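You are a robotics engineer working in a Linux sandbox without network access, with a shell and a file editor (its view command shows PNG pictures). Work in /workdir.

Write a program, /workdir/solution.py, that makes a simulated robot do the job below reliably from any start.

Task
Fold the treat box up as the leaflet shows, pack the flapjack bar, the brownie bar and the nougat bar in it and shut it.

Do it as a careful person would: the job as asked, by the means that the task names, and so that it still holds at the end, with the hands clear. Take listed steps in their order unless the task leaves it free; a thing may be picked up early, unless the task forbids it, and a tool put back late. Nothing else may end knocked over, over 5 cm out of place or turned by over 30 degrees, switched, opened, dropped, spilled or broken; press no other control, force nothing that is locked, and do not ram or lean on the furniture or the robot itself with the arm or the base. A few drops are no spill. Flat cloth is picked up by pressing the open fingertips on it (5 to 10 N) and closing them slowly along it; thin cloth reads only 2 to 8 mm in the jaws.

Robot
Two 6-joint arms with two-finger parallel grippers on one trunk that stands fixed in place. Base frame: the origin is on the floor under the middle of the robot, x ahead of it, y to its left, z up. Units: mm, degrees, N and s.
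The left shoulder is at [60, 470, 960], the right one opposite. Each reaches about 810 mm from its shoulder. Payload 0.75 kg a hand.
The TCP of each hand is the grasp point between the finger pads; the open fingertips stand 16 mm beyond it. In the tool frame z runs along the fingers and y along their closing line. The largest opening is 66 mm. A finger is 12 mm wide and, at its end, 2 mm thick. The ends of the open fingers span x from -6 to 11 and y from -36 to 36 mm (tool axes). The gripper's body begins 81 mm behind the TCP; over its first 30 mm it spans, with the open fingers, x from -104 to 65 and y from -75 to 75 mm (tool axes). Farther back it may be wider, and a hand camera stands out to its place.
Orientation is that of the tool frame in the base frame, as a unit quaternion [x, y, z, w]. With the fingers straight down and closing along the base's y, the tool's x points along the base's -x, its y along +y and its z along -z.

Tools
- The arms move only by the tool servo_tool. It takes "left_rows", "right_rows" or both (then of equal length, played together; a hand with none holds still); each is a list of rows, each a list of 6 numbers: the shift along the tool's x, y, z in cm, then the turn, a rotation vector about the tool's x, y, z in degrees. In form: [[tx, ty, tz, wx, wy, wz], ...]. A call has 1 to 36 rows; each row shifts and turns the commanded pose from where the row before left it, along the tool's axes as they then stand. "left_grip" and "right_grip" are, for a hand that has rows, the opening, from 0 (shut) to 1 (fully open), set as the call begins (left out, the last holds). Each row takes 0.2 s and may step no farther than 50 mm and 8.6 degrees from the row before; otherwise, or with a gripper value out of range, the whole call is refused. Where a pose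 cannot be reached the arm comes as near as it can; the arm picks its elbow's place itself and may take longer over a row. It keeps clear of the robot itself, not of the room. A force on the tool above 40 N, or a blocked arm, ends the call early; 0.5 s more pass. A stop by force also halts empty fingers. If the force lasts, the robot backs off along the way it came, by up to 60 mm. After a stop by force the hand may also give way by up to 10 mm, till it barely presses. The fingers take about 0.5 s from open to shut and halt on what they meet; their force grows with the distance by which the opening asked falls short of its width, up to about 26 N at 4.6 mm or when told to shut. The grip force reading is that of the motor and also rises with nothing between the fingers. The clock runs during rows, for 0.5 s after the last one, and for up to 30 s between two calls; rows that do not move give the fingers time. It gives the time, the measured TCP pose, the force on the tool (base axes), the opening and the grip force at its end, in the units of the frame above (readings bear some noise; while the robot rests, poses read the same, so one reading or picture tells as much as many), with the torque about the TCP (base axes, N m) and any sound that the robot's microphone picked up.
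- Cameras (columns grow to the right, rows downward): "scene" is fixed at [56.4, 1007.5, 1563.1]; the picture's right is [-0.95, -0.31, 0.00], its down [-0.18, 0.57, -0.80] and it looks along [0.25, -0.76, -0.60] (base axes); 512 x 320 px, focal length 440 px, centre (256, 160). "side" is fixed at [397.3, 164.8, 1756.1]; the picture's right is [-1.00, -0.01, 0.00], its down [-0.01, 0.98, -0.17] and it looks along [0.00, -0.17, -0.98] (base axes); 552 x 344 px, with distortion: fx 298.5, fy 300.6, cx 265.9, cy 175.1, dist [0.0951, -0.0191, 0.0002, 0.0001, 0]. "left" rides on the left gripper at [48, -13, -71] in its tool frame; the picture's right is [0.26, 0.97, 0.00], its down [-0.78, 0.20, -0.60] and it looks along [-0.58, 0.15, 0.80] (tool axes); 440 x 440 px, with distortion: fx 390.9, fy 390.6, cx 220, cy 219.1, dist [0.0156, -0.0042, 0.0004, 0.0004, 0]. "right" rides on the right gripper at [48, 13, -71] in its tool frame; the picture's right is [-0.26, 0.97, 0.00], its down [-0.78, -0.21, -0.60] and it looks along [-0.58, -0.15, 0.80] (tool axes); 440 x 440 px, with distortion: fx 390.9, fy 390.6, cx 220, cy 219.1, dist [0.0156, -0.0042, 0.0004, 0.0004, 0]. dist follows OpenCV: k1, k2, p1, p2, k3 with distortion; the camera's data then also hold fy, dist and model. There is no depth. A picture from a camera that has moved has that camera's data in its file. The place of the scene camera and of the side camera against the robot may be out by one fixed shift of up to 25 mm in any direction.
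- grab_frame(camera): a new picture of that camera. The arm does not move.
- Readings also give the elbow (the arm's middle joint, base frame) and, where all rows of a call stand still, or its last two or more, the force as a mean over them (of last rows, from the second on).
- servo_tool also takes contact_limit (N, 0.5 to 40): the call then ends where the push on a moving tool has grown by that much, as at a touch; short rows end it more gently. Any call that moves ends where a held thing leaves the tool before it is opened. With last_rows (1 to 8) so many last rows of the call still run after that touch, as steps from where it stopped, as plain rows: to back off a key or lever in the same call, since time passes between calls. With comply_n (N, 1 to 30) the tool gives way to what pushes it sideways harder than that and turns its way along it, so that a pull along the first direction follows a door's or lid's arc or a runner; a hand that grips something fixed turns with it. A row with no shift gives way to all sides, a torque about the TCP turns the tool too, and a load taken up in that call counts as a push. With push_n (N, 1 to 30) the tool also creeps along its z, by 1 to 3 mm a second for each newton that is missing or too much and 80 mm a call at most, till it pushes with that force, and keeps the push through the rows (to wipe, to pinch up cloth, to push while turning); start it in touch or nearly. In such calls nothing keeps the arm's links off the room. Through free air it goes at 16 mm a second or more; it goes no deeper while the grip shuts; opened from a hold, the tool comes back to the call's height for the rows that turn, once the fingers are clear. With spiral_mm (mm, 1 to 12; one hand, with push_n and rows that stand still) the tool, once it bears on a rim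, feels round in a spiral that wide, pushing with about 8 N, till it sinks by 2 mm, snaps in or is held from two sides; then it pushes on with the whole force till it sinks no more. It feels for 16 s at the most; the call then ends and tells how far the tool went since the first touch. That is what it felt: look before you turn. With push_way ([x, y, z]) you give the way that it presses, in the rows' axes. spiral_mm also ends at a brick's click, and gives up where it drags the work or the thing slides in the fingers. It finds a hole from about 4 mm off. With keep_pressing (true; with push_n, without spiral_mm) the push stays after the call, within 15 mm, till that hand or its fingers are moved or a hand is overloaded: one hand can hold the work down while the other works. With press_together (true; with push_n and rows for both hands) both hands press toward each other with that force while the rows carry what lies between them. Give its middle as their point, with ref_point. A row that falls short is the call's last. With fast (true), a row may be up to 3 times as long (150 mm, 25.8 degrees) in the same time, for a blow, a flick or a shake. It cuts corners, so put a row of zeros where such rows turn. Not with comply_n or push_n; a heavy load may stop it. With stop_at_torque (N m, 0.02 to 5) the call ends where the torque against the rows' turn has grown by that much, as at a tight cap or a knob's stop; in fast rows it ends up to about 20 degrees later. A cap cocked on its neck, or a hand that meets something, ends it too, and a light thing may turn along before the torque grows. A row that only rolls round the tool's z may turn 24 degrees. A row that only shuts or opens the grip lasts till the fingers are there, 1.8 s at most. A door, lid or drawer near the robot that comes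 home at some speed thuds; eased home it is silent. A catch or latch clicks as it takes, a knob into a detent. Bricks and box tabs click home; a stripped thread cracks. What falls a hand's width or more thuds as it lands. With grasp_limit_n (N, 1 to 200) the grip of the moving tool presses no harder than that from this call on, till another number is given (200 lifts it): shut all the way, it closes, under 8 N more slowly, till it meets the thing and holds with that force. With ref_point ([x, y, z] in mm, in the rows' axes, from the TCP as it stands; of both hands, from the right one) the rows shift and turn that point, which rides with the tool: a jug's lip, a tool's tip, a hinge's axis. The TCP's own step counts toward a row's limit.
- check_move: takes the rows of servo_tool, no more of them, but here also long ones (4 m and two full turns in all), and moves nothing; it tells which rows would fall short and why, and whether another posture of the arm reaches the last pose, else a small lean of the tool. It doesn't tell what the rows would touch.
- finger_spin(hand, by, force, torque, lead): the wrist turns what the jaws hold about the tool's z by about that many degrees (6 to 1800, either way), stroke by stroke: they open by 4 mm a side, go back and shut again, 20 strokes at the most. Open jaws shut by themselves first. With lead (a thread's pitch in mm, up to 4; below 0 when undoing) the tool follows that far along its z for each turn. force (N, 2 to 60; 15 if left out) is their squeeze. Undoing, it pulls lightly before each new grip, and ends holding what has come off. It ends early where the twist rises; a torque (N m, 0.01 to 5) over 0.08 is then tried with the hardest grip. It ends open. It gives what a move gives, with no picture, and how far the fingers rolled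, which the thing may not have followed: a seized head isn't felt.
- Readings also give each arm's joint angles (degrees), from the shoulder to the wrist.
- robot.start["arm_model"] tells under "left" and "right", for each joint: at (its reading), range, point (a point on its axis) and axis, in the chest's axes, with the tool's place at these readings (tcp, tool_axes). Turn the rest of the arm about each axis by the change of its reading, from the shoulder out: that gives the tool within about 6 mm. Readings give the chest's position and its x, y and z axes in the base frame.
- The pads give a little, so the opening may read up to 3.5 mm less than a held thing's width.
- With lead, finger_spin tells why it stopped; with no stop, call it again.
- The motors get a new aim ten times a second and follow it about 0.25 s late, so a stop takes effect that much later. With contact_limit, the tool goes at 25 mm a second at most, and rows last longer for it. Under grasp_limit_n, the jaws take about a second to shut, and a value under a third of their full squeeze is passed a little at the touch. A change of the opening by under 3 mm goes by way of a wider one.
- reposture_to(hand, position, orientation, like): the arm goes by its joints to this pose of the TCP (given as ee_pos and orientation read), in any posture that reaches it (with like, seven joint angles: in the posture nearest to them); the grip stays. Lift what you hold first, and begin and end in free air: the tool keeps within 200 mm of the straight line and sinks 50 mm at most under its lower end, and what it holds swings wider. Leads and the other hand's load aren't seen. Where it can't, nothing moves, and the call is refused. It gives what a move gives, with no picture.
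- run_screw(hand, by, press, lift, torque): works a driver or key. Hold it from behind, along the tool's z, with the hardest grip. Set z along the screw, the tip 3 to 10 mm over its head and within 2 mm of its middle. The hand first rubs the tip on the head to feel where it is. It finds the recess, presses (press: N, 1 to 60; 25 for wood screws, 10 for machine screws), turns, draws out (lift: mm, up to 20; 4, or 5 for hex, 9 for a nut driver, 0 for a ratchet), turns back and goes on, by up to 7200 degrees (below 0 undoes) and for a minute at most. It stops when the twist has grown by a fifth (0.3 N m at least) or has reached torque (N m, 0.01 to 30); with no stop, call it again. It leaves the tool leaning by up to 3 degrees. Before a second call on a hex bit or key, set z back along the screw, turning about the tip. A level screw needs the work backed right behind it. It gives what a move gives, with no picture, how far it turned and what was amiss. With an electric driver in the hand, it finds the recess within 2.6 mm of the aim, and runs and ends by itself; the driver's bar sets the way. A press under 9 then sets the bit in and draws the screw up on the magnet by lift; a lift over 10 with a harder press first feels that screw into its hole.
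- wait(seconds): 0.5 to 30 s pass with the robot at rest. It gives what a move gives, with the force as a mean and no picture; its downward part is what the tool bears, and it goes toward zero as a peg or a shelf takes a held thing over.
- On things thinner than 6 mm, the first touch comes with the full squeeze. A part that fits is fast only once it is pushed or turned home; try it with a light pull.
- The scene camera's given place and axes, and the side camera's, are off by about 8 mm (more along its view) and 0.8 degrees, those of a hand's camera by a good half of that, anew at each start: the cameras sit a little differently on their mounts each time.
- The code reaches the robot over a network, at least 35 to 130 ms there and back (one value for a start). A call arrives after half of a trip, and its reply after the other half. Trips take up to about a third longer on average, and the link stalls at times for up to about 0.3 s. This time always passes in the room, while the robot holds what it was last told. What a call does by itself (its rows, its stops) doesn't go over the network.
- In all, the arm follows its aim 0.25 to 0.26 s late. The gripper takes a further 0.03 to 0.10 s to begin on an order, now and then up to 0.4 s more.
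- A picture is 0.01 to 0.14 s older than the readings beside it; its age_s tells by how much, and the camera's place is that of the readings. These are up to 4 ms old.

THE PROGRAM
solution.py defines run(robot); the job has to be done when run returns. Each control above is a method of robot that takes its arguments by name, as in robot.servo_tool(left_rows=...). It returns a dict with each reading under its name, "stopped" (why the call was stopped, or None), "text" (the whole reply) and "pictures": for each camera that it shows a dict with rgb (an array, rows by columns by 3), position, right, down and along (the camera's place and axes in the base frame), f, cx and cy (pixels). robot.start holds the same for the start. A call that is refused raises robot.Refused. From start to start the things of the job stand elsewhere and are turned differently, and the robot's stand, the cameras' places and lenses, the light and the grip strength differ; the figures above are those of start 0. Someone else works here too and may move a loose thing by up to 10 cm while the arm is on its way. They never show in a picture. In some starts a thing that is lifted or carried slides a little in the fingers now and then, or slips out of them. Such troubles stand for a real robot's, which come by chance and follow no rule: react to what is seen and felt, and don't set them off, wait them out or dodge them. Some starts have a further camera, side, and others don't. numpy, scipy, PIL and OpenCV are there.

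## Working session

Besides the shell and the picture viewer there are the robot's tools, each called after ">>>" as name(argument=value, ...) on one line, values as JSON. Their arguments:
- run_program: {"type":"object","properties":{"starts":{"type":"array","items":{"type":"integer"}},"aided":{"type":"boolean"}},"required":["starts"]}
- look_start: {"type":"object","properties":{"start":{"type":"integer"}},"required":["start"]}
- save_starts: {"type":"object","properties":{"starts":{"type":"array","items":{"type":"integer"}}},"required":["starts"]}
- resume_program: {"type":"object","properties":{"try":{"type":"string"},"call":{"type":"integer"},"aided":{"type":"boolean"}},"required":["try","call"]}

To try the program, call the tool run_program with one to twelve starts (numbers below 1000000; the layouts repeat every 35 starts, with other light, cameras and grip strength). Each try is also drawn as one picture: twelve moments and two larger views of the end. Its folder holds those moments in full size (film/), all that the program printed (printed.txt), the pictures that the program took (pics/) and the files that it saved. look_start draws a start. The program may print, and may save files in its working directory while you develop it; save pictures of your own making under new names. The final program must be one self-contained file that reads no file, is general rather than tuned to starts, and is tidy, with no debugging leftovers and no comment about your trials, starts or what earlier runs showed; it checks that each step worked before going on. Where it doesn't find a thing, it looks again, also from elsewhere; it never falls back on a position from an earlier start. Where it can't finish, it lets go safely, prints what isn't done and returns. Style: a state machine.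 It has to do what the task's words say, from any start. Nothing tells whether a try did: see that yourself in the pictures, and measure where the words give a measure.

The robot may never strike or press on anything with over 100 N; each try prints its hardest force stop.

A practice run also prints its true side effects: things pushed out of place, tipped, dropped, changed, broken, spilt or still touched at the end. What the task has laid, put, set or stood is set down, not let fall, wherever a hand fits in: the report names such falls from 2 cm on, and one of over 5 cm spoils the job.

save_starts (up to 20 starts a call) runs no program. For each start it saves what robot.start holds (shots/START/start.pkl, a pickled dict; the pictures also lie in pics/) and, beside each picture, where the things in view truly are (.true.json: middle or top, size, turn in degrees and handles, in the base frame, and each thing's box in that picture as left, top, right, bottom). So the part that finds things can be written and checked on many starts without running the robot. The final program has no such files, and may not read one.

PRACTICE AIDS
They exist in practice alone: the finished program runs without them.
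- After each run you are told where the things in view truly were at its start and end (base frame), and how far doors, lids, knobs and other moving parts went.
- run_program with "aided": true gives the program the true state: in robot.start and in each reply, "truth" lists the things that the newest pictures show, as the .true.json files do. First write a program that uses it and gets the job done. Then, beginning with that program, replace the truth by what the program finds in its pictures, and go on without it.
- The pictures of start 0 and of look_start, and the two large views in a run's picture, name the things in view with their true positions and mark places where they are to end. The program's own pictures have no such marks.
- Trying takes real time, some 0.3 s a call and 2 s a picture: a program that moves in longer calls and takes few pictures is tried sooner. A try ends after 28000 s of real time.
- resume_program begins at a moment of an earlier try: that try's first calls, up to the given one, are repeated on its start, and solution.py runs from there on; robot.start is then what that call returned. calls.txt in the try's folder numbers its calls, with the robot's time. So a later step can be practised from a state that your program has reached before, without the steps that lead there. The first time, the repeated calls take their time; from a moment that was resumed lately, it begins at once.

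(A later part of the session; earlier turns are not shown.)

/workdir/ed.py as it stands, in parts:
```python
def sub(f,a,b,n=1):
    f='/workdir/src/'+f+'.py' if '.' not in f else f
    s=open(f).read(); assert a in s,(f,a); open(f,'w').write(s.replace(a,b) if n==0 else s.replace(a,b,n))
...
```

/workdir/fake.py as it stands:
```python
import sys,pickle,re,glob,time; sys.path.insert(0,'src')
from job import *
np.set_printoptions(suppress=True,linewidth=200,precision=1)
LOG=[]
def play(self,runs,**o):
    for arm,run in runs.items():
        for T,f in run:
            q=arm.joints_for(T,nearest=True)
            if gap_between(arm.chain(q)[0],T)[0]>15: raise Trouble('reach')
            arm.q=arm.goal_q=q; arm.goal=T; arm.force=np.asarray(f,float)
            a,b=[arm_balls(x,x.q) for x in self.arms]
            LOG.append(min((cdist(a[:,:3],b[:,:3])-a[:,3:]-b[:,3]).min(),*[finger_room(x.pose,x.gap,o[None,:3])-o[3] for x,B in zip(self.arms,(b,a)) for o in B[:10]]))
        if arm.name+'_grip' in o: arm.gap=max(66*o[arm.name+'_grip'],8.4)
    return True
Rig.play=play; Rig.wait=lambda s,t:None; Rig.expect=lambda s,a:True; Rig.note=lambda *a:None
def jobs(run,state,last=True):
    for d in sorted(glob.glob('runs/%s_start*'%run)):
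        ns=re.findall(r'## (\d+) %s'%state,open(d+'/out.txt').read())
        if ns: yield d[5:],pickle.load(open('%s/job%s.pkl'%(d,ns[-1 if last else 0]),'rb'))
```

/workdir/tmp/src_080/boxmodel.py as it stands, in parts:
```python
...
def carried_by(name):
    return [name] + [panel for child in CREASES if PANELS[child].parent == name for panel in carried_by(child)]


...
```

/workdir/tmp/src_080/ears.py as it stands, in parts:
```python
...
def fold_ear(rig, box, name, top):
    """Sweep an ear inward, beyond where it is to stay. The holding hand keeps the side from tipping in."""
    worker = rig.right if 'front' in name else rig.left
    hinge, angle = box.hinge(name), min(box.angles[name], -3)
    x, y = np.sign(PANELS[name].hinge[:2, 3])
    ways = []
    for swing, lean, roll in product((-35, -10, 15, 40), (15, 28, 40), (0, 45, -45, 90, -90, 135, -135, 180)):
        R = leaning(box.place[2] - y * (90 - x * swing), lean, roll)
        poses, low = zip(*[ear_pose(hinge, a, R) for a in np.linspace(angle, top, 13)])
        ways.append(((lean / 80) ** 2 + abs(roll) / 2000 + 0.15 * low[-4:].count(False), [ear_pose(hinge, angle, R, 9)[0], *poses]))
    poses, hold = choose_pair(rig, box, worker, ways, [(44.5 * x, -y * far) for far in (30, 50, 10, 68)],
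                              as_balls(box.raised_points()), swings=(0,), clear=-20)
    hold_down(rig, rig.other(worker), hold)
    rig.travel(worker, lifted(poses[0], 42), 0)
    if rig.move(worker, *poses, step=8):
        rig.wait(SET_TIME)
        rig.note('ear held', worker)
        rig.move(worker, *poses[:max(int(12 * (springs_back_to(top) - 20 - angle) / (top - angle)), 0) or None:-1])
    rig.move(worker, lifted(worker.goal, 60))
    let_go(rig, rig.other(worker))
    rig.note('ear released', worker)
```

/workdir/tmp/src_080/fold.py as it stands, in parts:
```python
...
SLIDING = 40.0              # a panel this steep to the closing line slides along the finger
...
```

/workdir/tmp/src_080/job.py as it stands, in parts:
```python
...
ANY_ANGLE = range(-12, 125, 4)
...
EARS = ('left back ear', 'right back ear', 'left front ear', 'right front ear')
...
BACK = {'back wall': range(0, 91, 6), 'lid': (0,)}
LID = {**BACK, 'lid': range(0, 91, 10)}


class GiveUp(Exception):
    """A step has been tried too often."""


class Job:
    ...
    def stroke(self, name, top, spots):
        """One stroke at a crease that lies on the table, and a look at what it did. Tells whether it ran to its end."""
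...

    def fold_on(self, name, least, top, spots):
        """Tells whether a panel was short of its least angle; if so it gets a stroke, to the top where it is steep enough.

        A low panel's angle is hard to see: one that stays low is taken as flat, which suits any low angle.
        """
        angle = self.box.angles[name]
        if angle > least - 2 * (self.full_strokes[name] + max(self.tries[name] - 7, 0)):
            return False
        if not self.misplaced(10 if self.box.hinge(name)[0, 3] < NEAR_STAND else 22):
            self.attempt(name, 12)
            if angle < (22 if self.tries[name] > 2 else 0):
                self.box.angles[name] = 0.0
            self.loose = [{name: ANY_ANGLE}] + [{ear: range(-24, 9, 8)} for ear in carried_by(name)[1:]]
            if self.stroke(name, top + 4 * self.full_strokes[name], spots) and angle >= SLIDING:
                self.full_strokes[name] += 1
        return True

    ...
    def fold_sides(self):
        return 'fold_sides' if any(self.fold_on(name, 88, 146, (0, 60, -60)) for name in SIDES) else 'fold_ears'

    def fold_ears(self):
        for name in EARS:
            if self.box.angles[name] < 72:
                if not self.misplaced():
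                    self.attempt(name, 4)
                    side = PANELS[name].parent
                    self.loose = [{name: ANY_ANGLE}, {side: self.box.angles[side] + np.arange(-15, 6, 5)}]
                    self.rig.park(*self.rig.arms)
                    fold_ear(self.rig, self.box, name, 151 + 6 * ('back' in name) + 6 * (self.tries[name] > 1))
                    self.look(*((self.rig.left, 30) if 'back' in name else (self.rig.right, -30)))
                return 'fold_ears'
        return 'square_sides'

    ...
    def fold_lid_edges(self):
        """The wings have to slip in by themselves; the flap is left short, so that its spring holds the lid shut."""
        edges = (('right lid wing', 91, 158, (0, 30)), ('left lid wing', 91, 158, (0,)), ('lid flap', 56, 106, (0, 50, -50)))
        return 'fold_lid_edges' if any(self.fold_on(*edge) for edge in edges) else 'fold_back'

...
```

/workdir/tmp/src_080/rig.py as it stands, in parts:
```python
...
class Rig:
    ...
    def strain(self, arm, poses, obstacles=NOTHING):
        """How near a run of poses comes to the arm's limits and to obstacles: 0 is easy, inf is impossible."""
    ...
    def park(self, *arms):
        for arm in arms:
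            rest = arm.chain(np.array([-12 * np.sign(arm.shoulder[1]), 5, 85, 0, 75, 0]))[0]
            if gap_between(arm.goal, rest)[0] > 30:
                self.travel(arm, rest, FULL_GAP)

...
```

```bash
cd /workdir; cat > e9.py <<'F'
from ed import *
sub('job','''LID = {**BACK, 'lid': range(0, 91, 10)}
''','''LID = {**BACK, 'lid': range(0, 91, 10)}
# After none, one, ... full strokes: the angle that will do, and the angle that the next stroke goes to.
SIDE_STROKES = ((88, 146), (85, 150), (62, 150))    # farther on, the ears bend back on the table
WING_STROKES = ((91, 158), (89, 162), (87, 166), (85, 170))
FLAP_STROKES = ((56, 106), (54, 110), (50, 114))
''')
sub('job','def fold_on(self, name, least, top, spots):','def fold_on(self, name, strokes, spots):')
sub('job','''        angle = self.box.angles[name]
        if angle > least - 2 * (self.full_strokes[name] + max(self.tries[name] - 7, 0)):''','''        angle, (least, top) = self.box.angles[name], strokes[min(self.full_strokes[name], len(strokes) - 1)]
        if angle > least - 2 * max(self.tries[name] - 7, 0):''')
sub('job','''            self.loose = [{name: ANY_ANGLE}] + [{ear: range(-24, 9, 8)} for ear in carried_by(name)[1:]]
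            if self.stroke(name, top + 4 * self.full_strokes[name], spots) and angle >= SLIDING:''','''            ears = [{ear: range(-48, 9, 8)} for ear in carried_by(name)[1:] if angle >= SLIDING]
            self.loose = [{name: ANY_ANGLE}] + ears + [{name: ANY_ANGLE}] * bool(ears)
            if self.stroke(name, top, spots) and angle >= SLIDING:''')
sub('job','self.fold_on(name, 88, 146, (0, 60, -60))','self.fold_on(name, SIDE_STROKES, (0, 60, -60))')
sub('job',"self.loose = [{name: ANY_ANGLE}, {side: self.box.angles[side]","self.loose = [{name: range(-72, 125, 4)}, {side: self.box.angles[side]")
sub('job',"(('right lid wing', 91, 158, (0, 30)), ('left lid wing', 91, 158, (0,)), ('lid flap', 56, 106, (0, 50, -50)))","(('right lid wing', WING_STROKES, (0, 30)), ('left lid wing', WING_STROKES, (0,)), ('lid flap', FLAP_STROKES, (0, 50, -50)))")
sub('ears',"min(box.angles[name], -3)","min(box.angles[name] - 6, -18)")
F
PYTHONPATH=. python3 e9.py; cat > t52.py <<'F'
from fake import *
import ears
real=ears.choose_pair
def cp(rig,box,worker,ways,spots,obs,**k):
    poses,hold=real(rig,box,worker,ways,spots,obs,**k)
    print(' %.2f %s'%(rig.strain(worker,poses,obs),np.int32(poses[0][:3,2]*57)),end=''); return poses,hold
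ears.choose_pair=cp
for n,j in jobs('075','fold_ears',False):
    print(n,end='')
    for name in EARS:
        LOG.clear()
        try: fold_ear(j.rig,j.box,name,151+6*('back' in name)); print(' %d |'%min(LOG),end='')
        except Trouble as t: print(t,end='')
        j.box.angles[name]=88; j.rig.park(*j.rig.arms)
    print()
F
time python3 t52.py
```

```text
075_start104 0.00 [-17 -20 -50] 19 | 0.00 [  9 -35 -43] 64 | 0.00 [-17  20 -50] 19 | 0.04 [ 17  20 -50] 18 |
075_start115 0.00 [-17 -20 -50] 20 | 0.00 [  9 -35 -43] 64 | 0.00 [-17  20 -50] 20 | 0.07 [ 17  20 -50] 23 |
075_start79 0.00 [-23 -27 -43] 26 | 0.00 [  9 -35 -43] 64 | 0.00 [-23  28 -43] 30 | 0.06 [ 17  20 -50] 34 |
075_start81 0.00 [-17 -20 -50] 20 | 0.00 [  9 -35 -43] 64 | 0.00 [-17  20 -50] 20 | 0.09 [ 17  20 -50] 22 |
075_start82 0.00 [-17 -20 -50] 19 | 0.00 [  8 -35 -43] 64 | 0.00 [-16  20 -50] 19 | 0.13 [ 17  20 -50] 22 |
075_start83 0.00 [-17 -20 -50] 19 | 0.00 [  9 -35 -43] 64 | 0.00 [-17  20 -50] 19 | 0.02 [ 17  20 -50] 34 |
075_start84 0.00 [-17 -20 -50] 18 | 0.00 [  9 -35 -43] 64 | 0.00 [-17  20 -50] 18 | 0.04 [  9  35 -43] 49 |
075_start85 0.00 [-17 -20 -50] 19 | 0.00 [  9 -35 -43] 64 | 0.00 [-17  20 -50] 19 | 0.04 [  9  35 -43] 49 |
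075_start86 0.00 [-17 -20 -50] 20 | 0.03 [  9 -35 -43] 64 | 0.00 [-17  20 -50] 20 | 0.03 [ 17  20 -50] 18 |
075_start87 0.00 [-17 -20 -50] 19 | 0.00 [  6 -25 -50] 45 | 0.00 [-17  20 -50] 19 | 0.00 [  6  25 -50] 30 |
075_start88 0.00 [-17 -20 -50] 19 | 0.00 [  9 -35 -43] 64 | 0.00 [-17  20 -50] 19 | 0.00 [  7  25 -50] 31 |
075_start89 0.00 [-17 -20 -50] 19 | 0.00 [  9 -35 -43] 64 | 0.00 [-17  20 -50] 19 | 0.02 [ 17  20 -50] 18 |
real	0m20.165s
user	0m20.299s
sys	0m0.044s
```

```bash
cd /workdir && python3 build.py && cp solution.py tmp/built_081.py && rm -rf tmp/src_081 && cp -r src tmp/src_081 && diff tmp/built_080.py solution.py; wc solution.py
```

```text
unused: []
twice: set()
solution.py 2082 lines, longest 155
1300c1300
<     hinge, angle = box.hinge(name), min(box.angles[name], -3)
---
>     hinge, angle = box.hinge(name), min(box.angles[name] - 6, -18)
1792a1793,1796
> # After none, one, ... full strokes: the angle that will do, and the angle that the next stroke goes to.
> SIDE_STROKES = ((88, 146), (85, 150), (62, 150))    # farther on, the ears bend back on the table
> WING_STROKES = ((91, 158), (89, 162), (87, 166), (85, 170))
> FLAP_STROKES = ((56, 106), (54, 110), (50, 114))
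1875c1879
<     def fold_on(self, name, least, top, spots):
---
>     def fold_on(self, name, strokes, spots):
1880,1881c1884,1885
<         angle = self.box.angles[name]
<         if angle > least - 2 * (self.full_strokes[name] + max(self.tries[name] - 7, 0)):
---
>         angle, (least, top) = self.box.angles[name], strokes[min(self.full_strokes[name], len(strokes) - 1)]
>         if angle > least - 2 * max(self.tries[name] - 7, 0):
1887,1888c1891,1893
<             self.loose = [{name: ANY_ANGLE}] + [{ear: range(-24, 9, 8)} for ear in carried_by(name)[1:]]
<             if self.stroke(name, top + 4 * self.full_strokes[name], spots) and angle >= SLIDING:
---
>             ears = [{ear: range(-48, 9, 8)} for ear in carried_by(name)[1:] if angle >= SLIDING]
>             self.loose = [{name: ANY_ANGLE}] + ears + [{name: ANY_ANGLE}] * bool(ears)
>             if self.stroke(name, top, spots) and angle >= SLIDING:
1971c1976
<         return 'fold_sides' if any(self.fold_on(name, 88, 146, (0, 60, -60)) for name in SIDES) else 'fold_ears'
---
>         return 'fold_sides' if any(self.fold_on(name, SIDE_STROKES, (0, 60, -60)) for name in SIDES) else 'fold_ears'
1979c1984
<                     self.loose = [{name: ANY_ANGLE}, {side: self.box.angles[side] + np.arange(-15, 6, 5)}]
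---
>                     self.loose = [{name: range(-72, 125, 4)}, {side: self.box.angles[side] + np.arange(-15, 6, 5)}]
2027c2032
<         edges = (('right lid wing', 91, 158, (0, 30)), ('left lid wing', 91, 158, (0,)), ('lid flap', 56, 106, (0, 50, -50)))
---
>         edges = (('right lid wing', WING_STROKES, (0, 30)), ('left lid wing', WING_STROKES, (0,)), ('lid flap', FLAP_STROKES, (0, 50, -50)))
  2081  13382 105193 solution.py
```

>>> run_program(starts=[102,103,105,106,107,108,109,110,111,112,113,114])

```text
start 102: the program ran to its end; ended at 1907 s after 948 calls; force stops 1, the hardest at 40 N; side effects: none; picture: runs/081_start102/film.png
truly, at the start (base frame, mm): treat box middle [386.0, 168.0, 741.0], turned 3.0 degrees; flapjack bar middle [358.0, -123.0, 750.0], turned 159.0 degrees; treat box inside top [386.0, 170.0, 743.0], turned 3.0 degrees; brownie bar middle [534.0, -185.0, 750.0], turned 59.0 degrees; nougat bar middle [524.0, -75.0, 749.0], turned -160.0 degrees; treat box right back ear middle [501.0, 284.0, 741.0], turned to 0.0 degrees (shut 90.0, open 0.0); treat box back wall middle [381.0, 279.0, 741.0], turned to -0.0 degrees (shut 90.0, open 0.0); treat box right side middle [507.0, 174.0, 741.0], turned to 0.0 degrees (shut 90.0, open 0.0); treat box right lid wing middle [486.0, 393.0, 741.0], turned to 0.0 degrees (shut 90.0, open 0.0); treat box lid middle [375.0, 384.0, 741.0], turned to 0.0 degrees (shut 90.0, open 0.0); treat box left back ear middle [260.0, 273.0, 741.0], turned to 0.0 degrees (shut 90.0, open 0.0); treat box inner wall middle [394.0, 4.0, 741.0], turned to -0.0 degrees (shut 90.0, open 0.0); treat box wall top middle [393.0, 30.0, 741.0], turned to -0.0 degrees (shut 90.0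, open 0.0); treat box left lid wing middle [265.0, 382.0, 741.0], turned to 0.0 degrees (shut 90.0, open 0.0); treat box left side middle [266.0, 162.0, 741.0], turned to 0.0 degrees (shut 90.0, open 0.0); treat box left front ear middle [271.0, 50.0, 741.0], turned to -0.0 degrees (shut 90.0, open 0.0)
truly, at the end (base frame, mm): treat box middle [406.0, 13.0, 741.0], turned -1.0 degrees; flapjack bar middle [347.0, 20.0, 753.0], turned 88.0 degrees; treat box inside top [406.0, 14.0, 743.0], turned -1.0 degrees; brownie bar middle [411.0, 21.0, 753.0], turned 89.0 degrees; nougat bar middle [465.0, 19.0, 752.0], turned -92.0 degrees; thumb screw middle [465.0, 565.0, 763.0], turned 90.0 degrees; thumb screw middle [525.0, 565.0, 763.0], turned 90.0 degrees; box leaflet middle [740.0, 184.0, 873.0], turned -88.0 degrees; parts pad middle [465.0, 640.0, 750.0], turned -90.0 degrees; treat box right back ear middle [477.0, 95.0, 766.0], turned to 89.4 degrees (shut 90.0, open 0.0); treat box wall top middle [405.0, -71.0, 789.0], turned to 93.5 degrees (shut 90.0, open 0.0); light switch rocker middle [886.0, -386.0, 1193.0], turned to 7.0 degrees (shut -7.0, open 7.0); treat box back wall middle [407.0, 100.0, 766.0], turned to 87.5 degrees (shut 90.0, open 0.0); second light switch rocker middle [886.0, -413.0, 1193.0], turned to 7.0 degrees (shut -7.0, open 7.0); camera cover middle [493.0, 670.0, 755.0], turned -90.0 degrees; treat box right front ear middle [473.0, -72.0, 766.0], turned to 89.6 degrees (shut 90.0, open 0.0)
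truly, parts that move: treat box right back ear turns from 90 (shut) to 0 (open) degrees: 0 at the start, -27.9 to 152.4 on the way, 89.4 at the end; treat box back wall turns from 90 (shut) to 0 (open) degrees: -0 at the start, -0.6 to 90.5 on the way, 87.5 at the end; treat box right side turns from 90 (shut) to 0 (open) degrees: 0 at the start, 0 to 146.2 on the way, 89.7 at the end; treat box right lid wing turns from 90 (shut) to 0 (open) degrees: 0 at the start, 0 to 165.5 on the way, 96.1 at the end; treat box lid turns from 90 (shut) to 0 (open) degrees: 0 at the start, -0.7 to 94.7 on the way, 94.7 at the end; treat box left back ear turns from 90 (shut) to 0 (open) degrees: 0 at the start, -31 to 153.3 on the way, 89.4 at the end; treat box inner wall turns from 90 (shut) to 0 (open) degrees: -0 at the start, -0 to 109.4 on the way, 85.6 at the end; treat box wall top turns from 90 (shut) to 0 (open) degrees: -0 at the start, -0 to 97.5 on the way, 93.5 at the end

start 103: the program ran to its end; ended at 1933 s after 921 calls; force stops 1, the hardest at 47 N; side effects: none; picture: runs/081_start103/film.png
truly, at the start (base frame, mm): treat box middle [399.0, 50.0, 741.0], turned 8.0 degrees; flapjack bar middle [302.0, -222.0, 750.0], turned -78.0 degrees; treat box inside top [399.0, 52.0, 743.0], turned 8.0 degrees; brownie bar middle [428.0, -182.0, 750.0], turned 100.0 degrees; nougat bar middle [510.0, -220.0, 749.0], turned 74.0 degrees; treat box back wall middle [384.0, 160.0, 741.0], turned to -0.0 degrees (shut 90.0, open 0.0); treat box left side middle [279.0, 34.0, 741.0], turned to 0.0 degrees (shut 90.0, open 0.0); treat box left back ear middle [265.0, 143.0, 741.0], turned to 0.0 degrees (shut 90.0, open 0.0); treat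 box front wall middle [414.0, -60.0, 741.0], turned to -0.0 degrees (shut 90.0, open 0.0); treat box left front ear middle [295.0, -78.0, 741.0], turned to -0.0 degrees (shut 90.0, open 0.0); treat box right side middle [519.0, 66.0, 741.0], turned to 0.0 degrees (shut 90.0, open 0.0); treat box right back ear middle [504.0, 176.0, 741.0], turned to 0.0 degrees (shut 90.0, open 0.0); treat box lid middle [370.0, 264.0, 741.0], turned to 0.0 degrees (shut 90.0, open 0.0); treat box wall top middle [418.0, -87.0, 741.0], turned to -0.0 degrees (shut 90.0, open 0.0); treat box left lid wing middle [260.0, 253.0, 741.0], turned to 0.0 degrees (shut 90.0, open 0.0); treat box inner wall middle [421.0, -113.0, 741.0], turned to 0.0 degrees (shut 90.0, open 0.0)
truly, at the end (base frame, mm): treat box middle [401.0, 11.0, 741.0], turned -2.0 degrees; flapjack bar middle [344.0, 20.0, 753.0], turned -92.0 degrees; treat box inside top [401.0, 13.0, 743.0], turned -2.0 degrees; brownie bar middle [404.0, 20.0, 753.0], turned 88.0 degrees; nougat bar middle [461.0, 18.0, 752.0], turned 88.0 degrees; thumb screw middle [475.0, 515.0, 763.0], turned 90.0 degrees; thumb screw middle [415.0, 515.0, 763.0], turned 90.0 degrees; parts pad middle [415.0, 590.0, 750.0], turned -90.0 degrees; camera cover middle [443.0, 620.0, 755.0], turned -90.0 degrees; box leaflet middle [680.0, 116.0, 873.0], turned -85.0 degrees; face plate middle [340.0, 620.0, 761.0], turned -90.0 degrees; treat box right back ear middle [473.0, 92.0, 766.0], turned to 89.4 degrees (shut 90.0, open 0.0); treat box back wall middle [404.0, 99.0, 766.0], turned to 87.5 degrees (shut 90.0, open 0.0); treat box wall top middle [398.0, -72.0, 789.0], turned to 93.5 degrees (shut 90.0, open 0.0); treat box right front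 ear middle [465.0, -75.0, 766.0], turned to 89.6 degrees (shut 90.0, open 0.0); treat box front wall middle [398.0, -76.0, 766.0], turned to 89.4 degrees (shut 90.0, open 0.0)
truly, parts that move: treat box back wall turns from 90 (shut) to 0 (open) degrees: -0 at the start, -0.3 to 90.5 on the way, 87.5 at the end; treat box left side turns from 90 (shut) to 0 (open) degrees: 0 at the start, 0 to 147.2 on the way, 89.8 at the end; treat box left back ear turns from 90 (shut) to 0 (open) degrees: 0 at the start, -29.9 to 147.8 on the way, 89.4 at the end; treat box front wall turns from 90 (shut) to 0 (open) degrees: -0 at the start, -0.1 to 90.7 on the way, 89.4 at the end; treat box left front ear turns from 90 (shut) to 0 (open) degrees: -0 at the start, -30 to 141.9 on the way, 89.6 at the end; treat box right side turns from 90 (shut) to 0 (open) degrees: 0 at the start, 0 to 145.6 on the way, 89.8 at the end; treat box right back ear turns from 90 (shut) to 0 (open) degrees: 0 at the start, -26.3 to 154.4 on the way, 89.4 at the end; treat box lid turns from 90 (shut) to 0 (open) degrees: 0 at the start, -0.6 to 94.7 on the way, 94.7 at the end

start 105: the program ran to its end; ended at 1821 s after 920 calls; force stops 0; side effects: none; picture: runs/081_start105/film.png
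truly, at the start (base frame, mm): treat box middle [395.0, 78.0, 742.0], turned -17.0 degrees; flapjack bar middle [302.0, -172.0, 750.0], turned -92.0 degrees; treat box inside top [395.0, 79.0, 743.0], turned -17.0 degrees; brownie bar middle [437.0, -185.0, 750.0], turned 74.0 degrees; nougat bar middle [547.0, -144.0, 749.0], turned -97.0 degrees; treat box left side middle [279.0, 112.0, 742.0], turned to -0.0 degrees (shut 90.0, open 0.0); treat box front wall middle [363.0, -28.0, 742.0], turned to 0.0 degrees (shut 90.0, open 0.0); treat box inner wall middle [347.0, -80.0, 742.0], turned to 0.0 degrees (shut 90.0, open 0.0); treat box wall top middle [355.0, -55.0, 742.0], turned to 0.0 degrees (shut 90.0, open 0.0); treat box left front ear middle [247.0, 5.0, 742.0], turned to 0.0 degrees (shut 90.0, open 0.0); treat box back wall middle [427.0, 184.0, 742.0], turned to -0.1 degrees (shut 90.0, open 0.0); treat box left back ear middle [311.0, 218.0, 742.0], turned to -0.0 degrees (shut 90.0, open 0.0); treat box right side middle [510.0, 43.0, 742.0], turned to -0.0 degrees (shut 90.0, open 0.0); treat box right front ear middle [478.0, -65.0, 742.0], turned to 0.0 degrees (shut 90.0, open 0.0); treat box right back ear middle [542.0, 149.0, 742.0], turned to -0.0 degrees (shut 90.0, open 0.0); treat box lid middle [457.0, 285.0, 741.0], turned to 0.1 degrees (shut 90.0, open 0.0)
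truly, at the end (base frame, mm): treat box middle [408.0, 21.0, 741.0], turned 0.0 degrees; flapjack bar middle [350.0, 28.0, 753.0], turned -90.0 degrees; treat box inside top [408.0, 22.0, 743.0], turned 0.0 degrees; brownie bar middle [411.0, 29.0, 753.0], turned -90.0 degrees; nougat bar middle [465.0, 26.0, 752.0], turned -90.0 degrees; thumb screw middle [465.0, 565.0, 763.0], turned 90.0 degrees; thumb screw middle [525.0, 565.0, 763.0], turned 90.0 degrees; box leaflet middle [705.0, 149.0, 873.0], turned -92.0 degrees; treat box right back ear middle [478.0, 104.0, 766.0], turned to 89.4 degrees (shut 90.0, open 0.0); treat box back wall middle [408.0, 108.0, 766.0], turned to 87.5 degrees (shut 90.0, open 0.0); parts pad middle [465.0, 640.0, 750.0], turned -90.0 degrees; camera cover middle [493.0, 670.0, 755.0], turned -90.0 degrees; treat box wall top middle [407.0, -63.0, 789.0], turned to 93.3 degrees (shut 90.0, open 0.0); treat box left back ear middle [339.0, 104.0, 766.0], turned to 89.4 degrees (shut 90.0, open 0.0); face plate middle [390.0, 670.0, 761.0], turned -90.0 degrees; treat box right front ear middle [475.0, -63.0, 766.0], turned to 89.6 degrees (shut 90.0, open 0.0)
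truly, parts that move: treat box left side turns from 90 (shut) to 0 (open) degrees: -0 at the start, -0 to 144.3 on the way, 89.7 at the end; treat box front wall turns from 90 (shut) to 0 (open) degrees: 0 at the start, -0.1 to 90.9 on the way, 89.4 at the end; treat box inner wall turns from 90 (shut) to 0 (open) degrees: 0 at the start, 0 to 108.1 on the way, 85.8 at the end; treat box wall top turns from 90 (shut) to 0 (open) degrees: 0 at the start, 0 to 98.1 on the way, 93.3 at the end; treat box left front ear turns from 90 (shut) to 0 (open) degrees: 0 at the start, -23.3 to 144.7 on the way, 89.6 at the end; treat box back wall turns from 90 (shut) to 0 (open) degrees: -0.1 at the start, -0.3 to 90.5 on the way, 87.5 at the end; treat box left back ear turns from 90 (shut) to 0 (open) degrees: -0 at the start, -23.2 to 148.8 on the way, 89.4 at the end; treat box right side turns from 90 (shut) to 0 (open) degrees: -0 at the start, -0 to 146.9 on the way, 89.7 at the end

start 106: the program ran to its end; ended at 1663 s after 815 calls; force stops 0; side effects: none; picture: runs/081_start106/film.png
truly, at the start (base frame, mm): treat box middle [438.0, 97.0, 742.0], turned -9.0 degrees; flapjack bar middle [343.0, -253.0, 750.0], turned 97.0 degrees; treat box inside top [438.0, 98.0, 743.0], turned -9.0 degrees; brownie bar middle [490.0, -240.0, 750.0], turned -64.0 degrees; nougat bar middle [610.0, -207.0, 749.0], turned 119.0 degrees; treat box left side middle [319.0, 115.0, 742.0], turned to -0.0 degrees (shut 90.0, open 0.0); treat box left front ear middle [302.0, 4.0, 742.0], turned to 0.1 degrees (shut 90.0, open 0.0); treat box front wall middle [421.0, -13.0, 742.0], turned to 0.1 degrees (shut 90.0, open 0.0); treat box wall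 top middle [417.0, -40.0, 742.0], turned to -0.0 degrees (shut 90.0, open 0.0); treat box inner wall middle [413.0, -66.0, 742.0], turned to -0.0 degrees (shut 90.0, open 0.0); treat box left back ear middle [336.0, 224.0, 742.0], turned to 0.0 degrees (shut 90.0, open 0.0); treat box back wall middle [455.0, 206.0, 742.0], turned to 0.5 degrees (shut 90.0, open 0.0); treat box right side middle [557.0, 78.0, 742.0], turned to 0.0 degrees (shut 90.0, open 0.0); treat box right front ear middle [540.0, -33.0, 742.0], turned to 0.2 degrees (shut 90.0, open 0.0); treat box right back ear middle [574.0, 187.0, 742.0], turned to 0.0 degrees (shut 90.0, open 0.0); treat box left lid wing middle [363.0, 330.0, 744.0], turned to -0.0 degrees (shut 90.0, open 0.0)
truly, at the end (base frame, mm): treat box middle [410.0, 15.0, 741.0], turned 0.0 degrees; flapjack bar middle [353.0, 21.0, 753.0], turned 90.0 degrees; treat box inside top [410.0, 16.0, 743.0], turned 0.0 degrees; brownie bar middle [415.0, 16.0, 753.0], turned -90.0 degrees; nougat bar middle [468.0, 18.0, 752.0], turned -91.0 degrees; thumb screw middle [465.0, 465.0, 763.0], turned 90.0 degrees; thumb screw middle [525.0, 465.0, 763.0], turned 90.0 degrees; parts pad middle [465.0, 540.0, 750.0], turned -90.0 degrees; camera cover middle [493.0, 570.0, 755.0], turned -90.0 degrees; face plate middle [390.0, 570.0, 761.0], turned -90.0 degrees; treat box right back ear middle [481.0, 98.0, 766.0], turned to 89.4 degrees (shut 90.0, open 0.0); treat box back wall middle [411.0, 102.0, 766.0], turned to 87.5 degrees (shut 90.0, open 0.0); treat box wall top middle [410.0, -69.0, 789.0], turned to 93.4 degrees (shut 90.0, open 0.0); treat box right front ear middle [477.0, -69.0, 766.0], turned to 89.6 degrees (shut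 90.0, open 0.0); treat box front wall middle [410.0, -72.0, 766.0], turned to 89.4 degrees (shut 90.0, open 0.0); treat box left back ear middle [341.0, 99.0, 766.0], turned to 89.4 degrees (shut 90.0, open 0.0)
truly, parts that move: treat box left side turns from 90 (shut) to 0 (open) degrees: -0 at the start, -0 to 146.7 on the way, 89.8 at the end; treat box left front ear turns from 90 (shut) to 0 (open) degrees: 0.1 at the start, -28.3 to 142 on the way, 89.6 at the end; treat box front wall turns from 90 (shut) to 0 (open) degrees: 0.1 at the start, -0.1 to 90.6 on the way, 89.4 at the end; treat box wall top turns from 90 (shut) to 0 (open) degrees: -0 at the start, -0 to 97.7 on the way, 93.4 at the end; treat box inner wall turns from 90 (shut) to 0 (open) degrees: -0 at the start, -0.1 to 109.3 on the way, 85.8 at the end; treat box left back ear turns from 90 (shut) to 0 (open) degrees: 0 at the start, -28.3 to 151.9 on the way, 89.4 at the end; treat box back wall turns from 90 (shut) to 0 (open) degrees: 0.5 at the start, -0.5 to 90.5 on the way, 87.5 at the end; treat box right side turns from 90 (shut) to 0 (open) degrees: 0 at the start, 0 to 145.3 on the way, 89.8 at the end

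start 107: the program ran to its end; ended at 1795 s after 899 calls; force stops 0; side effects: none; picture: runs/081_start107/film.png
truly, at the start (base frame, mm): treat box middle [476.0, 96.0, 741.0], turned 5.0 degrees; flapjack bar middle [307.0, -146.0, 750.0], turned 97.0 degrees; treat box inside top [476.0, 97.0, 743.0], turned 5.0 degrees; brownie bar middle [466.0, -139.0, 752.0], turned 83.0 degrees; nougat bar middle [565.0, -124.0, 751.0], turned 110.0 degrees; treat box left side middle [355.0, 86.0, 741.0], turned to -0.0 degrees (shut 90.0, open 0.0); treat box left back ear middle [346.0, 195.0, 741.0], turned to 0.0 degrees (shut 90.0, open 0.0); treat box left front ear middle [365.0, -26.0, 742.0], turned to -0.0 degrees (shut 90.0, open 0.0); treat box back wall middle [466.0, 206.0, 741.0], turned to -0.0 degrees (shut 90.0, open 0.0); treat box left lid wing middle [347.0, 305.0, 741.0], turned to 0.0 degrees (shut 90.0, open 0.0); treat box front wall middle [485.0, -15.0, 742.0], turned to 0.0 degrees (shut 90.0, open 0.0); treat box lid middle [458.0, 311.0, 741.0], turned to 0.0 degrees (shut 90.0, open 0.0); treat box wall top middle [487.0, -42.0, 742.0], turned to -0.0 degrees (shut 90.0, open 0.0); treat box inner wall middle [489.0, -69.0, 741.0], turned to -0.0 degrees (shut 90.0, open 0.0); treat box right side middle [596.0, 106.0, 741.0], turned to 0.0 degrees (shut 90.0, open 0.0); treat box right back ear middle [587.0, 215.0, 741.0], turned to 0.0 degrees (shut 90.0, open 0.0)
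truly, at the end (base frame, mm): treat box middle [397.0, 24.0, 741.0], turned -1.0 degrees; flapjack bar middle [340.0, 33.0, 753.0], turned 89.0 degrees; treat box inside top [398.0, 26.0, 743.0], turned -1.0 degrees; brownie bar middle [399.0, 32.0, 753.0], turned 89.0 degrees; nougat bar middle [458.0, 28.0, 752.0], turned 89.0 degrees; thumb screw middle [465.0, 565.0, 763.0], turned 90.0 degrees; thumb screw middle [525.0, 565.0, 763.0], turned 90.0 degrees; treat box right back ear middle [469.0, 106.0, 766.0], turned to 89.4 degrees (shut 90.0, open 0.0); treat box back wall middle [399.0, 112.0, 766.0], turned to 87.5 degrees (shut 90.0, open 0.0); parts pad middle [465.0, 640.0, 750.0], turned -90.0 degrees; light switch rocker middle [886.0, -386.0, 1193.0], turned to 7.0 degrees (shut -7.0, open 7.0); camera cover middle [493.0, 670.0, 755.0], turned -90.0 degrees; face plate middle [390.0, 670.0, 761.0], turned -90.0 degrees; treat box wall top middle [396.0, -59.0, 789.0], turned to 93.8 degrees (shut 90.0, open 0.0); treat box left back ear middle [330.0, 109.0, 766.0], turned to 89.4 degrees (shut 90.0, open 0.0); treat box right front ear middle [463.0, -61.0, 766.0], turned to 89.6 degrees (shut 90.0, open 0.0)
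truly, parts that move: treat box left side turns from 90 (shut) to 0 (open) degrees: -0 at the start, -0 to 143.8 on the way, 89.7 at the end; treat box left back ear turns from 90 (shut) to 0 (open) degrees: 0 at the start, -21.4 to 150 on the way, 89.4 at the end; treat box left front ear turns from 90 (shut) to 0 (open) degrees: -0 at the start, -21.5 to 146.9 on the way, 89.6 at the end; treat box back wall turns from 90 (shut) to 0 (open) degrees: -0 at the start, -1 to 90.5 on the way, 87.5 at the end; treat box left lid wing turns from 90 (shut) to 0 (open) degrees: 0 at the start, 0 to 164.7 on the way, 96.1 at the end; treat box front wall turns from 90 (shut) to 0 (open) degrees: 0 at the start, -0.1 to 90.8 on the way, 89.4 at the end; treat box lid turns from 90 (shut) to 0 (open) degrees: 0 at the start, -0.6 to 94.7 on the way, 94.7 at the end; treat box wall top turns from 90 (shut) to 0 (open) degrees: -0 at the start, -0 to 97.5 on the way, 93.8 at the end

start 108: the program ran to its end; ended at 14 s after 10 calls; force stops 0; side effects: none; picture: runs/081_start108/film.png
truly, at the start (base frame, mm): treat box middle [417.0, 235.0, 742.0], turned 18.0 degrees; flapjack bar middle [399.0, -23.0, 750.0], turned -167.0 degrees; treat box inside top [417.0, 236.0, 743.0], turned 18.0 degrees; brownie bar middle [568.0, -5.0, 750.0], turned -160.0 degrees; nougat bar middle [588.0, -110.0, 749.0], turned -131.0 degrees; treat box left side middle [303.0, 197.0, 742.0], turned to 0.0 degrees (shut 90.0, open 0.0); treat box left back ear middle [268.0, 302.0, 742.0], turned to 0.0 degrees (shut 90.0, open 0.0); treat box back wall middle [383.0, 340.0, 742.0], turned to 0.5 degrees (shut 90.0, open 0.0); treat box left front ear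 middle [338.0, 90.0, 742.0], turned to 0.2 degrees (shut 90.0, open 0.0); treat box front wall middle [452.0, 129.0, 742.0], turned to 0.1 degrees (shut 90.0, open 0.0); treat box wall top middle [460.0, 103.0, 742.0], turned to 0.1 degrees (shut 90.0, open 0.0); treat box inner wall middle [469.0, 78.0, 742.0], turned to 0.1 degrees (shut 90.0, open 0.0); treat box right side middle [532.0, 272.0, 742.0], turned to -0.0 degrees (shut 90.0, open 0.0); treat box left lid wing middle [244.0, 409.0, 744.0], turned to -0.0 degrees (shut 90.0, open 0.0); treat box lid middle [350.0, 440.0, 744.0], turned to 0.9 degrees (shut 90.0, open 0.0); treat box right back ear middle [497.0, 377.0, 742.0], turned to -0.0 degrees (shut 90.0, open 0.0)
truly, at the end (base frame, mm): treat box middle [417.0, 235.0, 742.0], turned 18.0 degrees; flapjack bar middle [399.0, -23.0, 750.0], turned -167.0 degrees; treat box inside top [417.0, 236.0, 743.0], turned 18.0 degrees; brownie bar middle [568.0, -5.0, 750.0], turned -160.0 degrees; nougat bar middle [588.0, -110.0, 749.0], turned -131.0 degrees; treat box right back ear middle [497.0, 377.0, 742.0], turned to -0.0 degrees (shut 90.0, open 0.0); treat box right lid wing middle [454.0, 478.0, 744.0], turned to -0.0 degrees (shut 90.0, open 0.0); treat box back wall middle [383.0, 340.0, 742.0], turned to 0.5 degrees (shut 90.0, open 0.0); treat box right side middle [532.0, 272.0, 742.0], turned to -0.0 degrees (shut 90.0, open 0.0); treat box lid middle [350.0, 440.0, 744.0], turned to 0.9 degrees (shut 90.0, open 0.0); thumb screw middle [465.0, 615.0, 763.0], turned 90.0 degrees; treat box lid flap middle [318.0, 536.0, 746.0], turned to 0.0 degrees (shut 90.0, open 0.0); treat box right front ear middle [567.0, 166.0, 741.0], turned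 to 0.0 degrees (shut 90.0, open 0.0); treat box left back ear middle [268.0, 302.0, 742.0], turned to 0.0 degrees (shut 90.0, open 0.0); treat box left lid wing middle [244.0, 409.0, 744.0], turned to -0.0 degrees (shut 90.0, open 0.0); treat box front wall middle [452.0, 129.0, 742.0], turned to 0.1 degrees (shut 90.0, open 0.0)
truly, parts that move: treat box left side turns from 90 (shut) to 0 (open) degrees: 0 at the start, 0 to 0 on the way, 0 at the end; treat box left back ear turns from 90 (shut) to 0 (open) degrees: 0 at the start, 0 to 0 on the way, 0 at the end; treat box back wall turns from 90 (shut) to 0 (open) degrees: 0.5 at the start, 0.5 to 0.5 on the way, 0.5 at the end; treat box left front ear turns from 90 (shut) to 0 (open) degrees: 0.2 at the start, 0.2 to 0.2 on the way, 0.2 at the end; treat box front wall turns from 90 (shut) to 0 (open) degrees: 0.1 at the start, 0.1 to 0.1 on the way, 0.1 at the end; treat box wall top turns from 90 (shut) to 0 (open) degrees: 0.1 at the start, 0.1 to 0.1 on the way, 0.1 at the end; treat box inner wall turns from 90 (shut) to 0 (open) degrees: 0.1 at the start, 0.1 to 0.1 on the way, 0.1 at the end; treat box right side turns from 90 (shut) to 0 (open) degrees: -0 at the start, -0 to -0 on the way, -0 at the end
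In survey: the blank is not to be seen.
In survey: the blank is not to be seen.
In survey: the blank is not to be seen.
In survey: the blank is not to be seen.
Giving up on finding the blank. Not done: survey, find bars, clear table, fold sides, fold ears, square sides, close front, press front, fold lid edges, fold back, pack bars, shut box.

start 109: the program ran to its end; ended at 1825 s after 926 calls; force stops 1, the hardest at 40 N; side effects: none; picture: runs/081_start109/film.png
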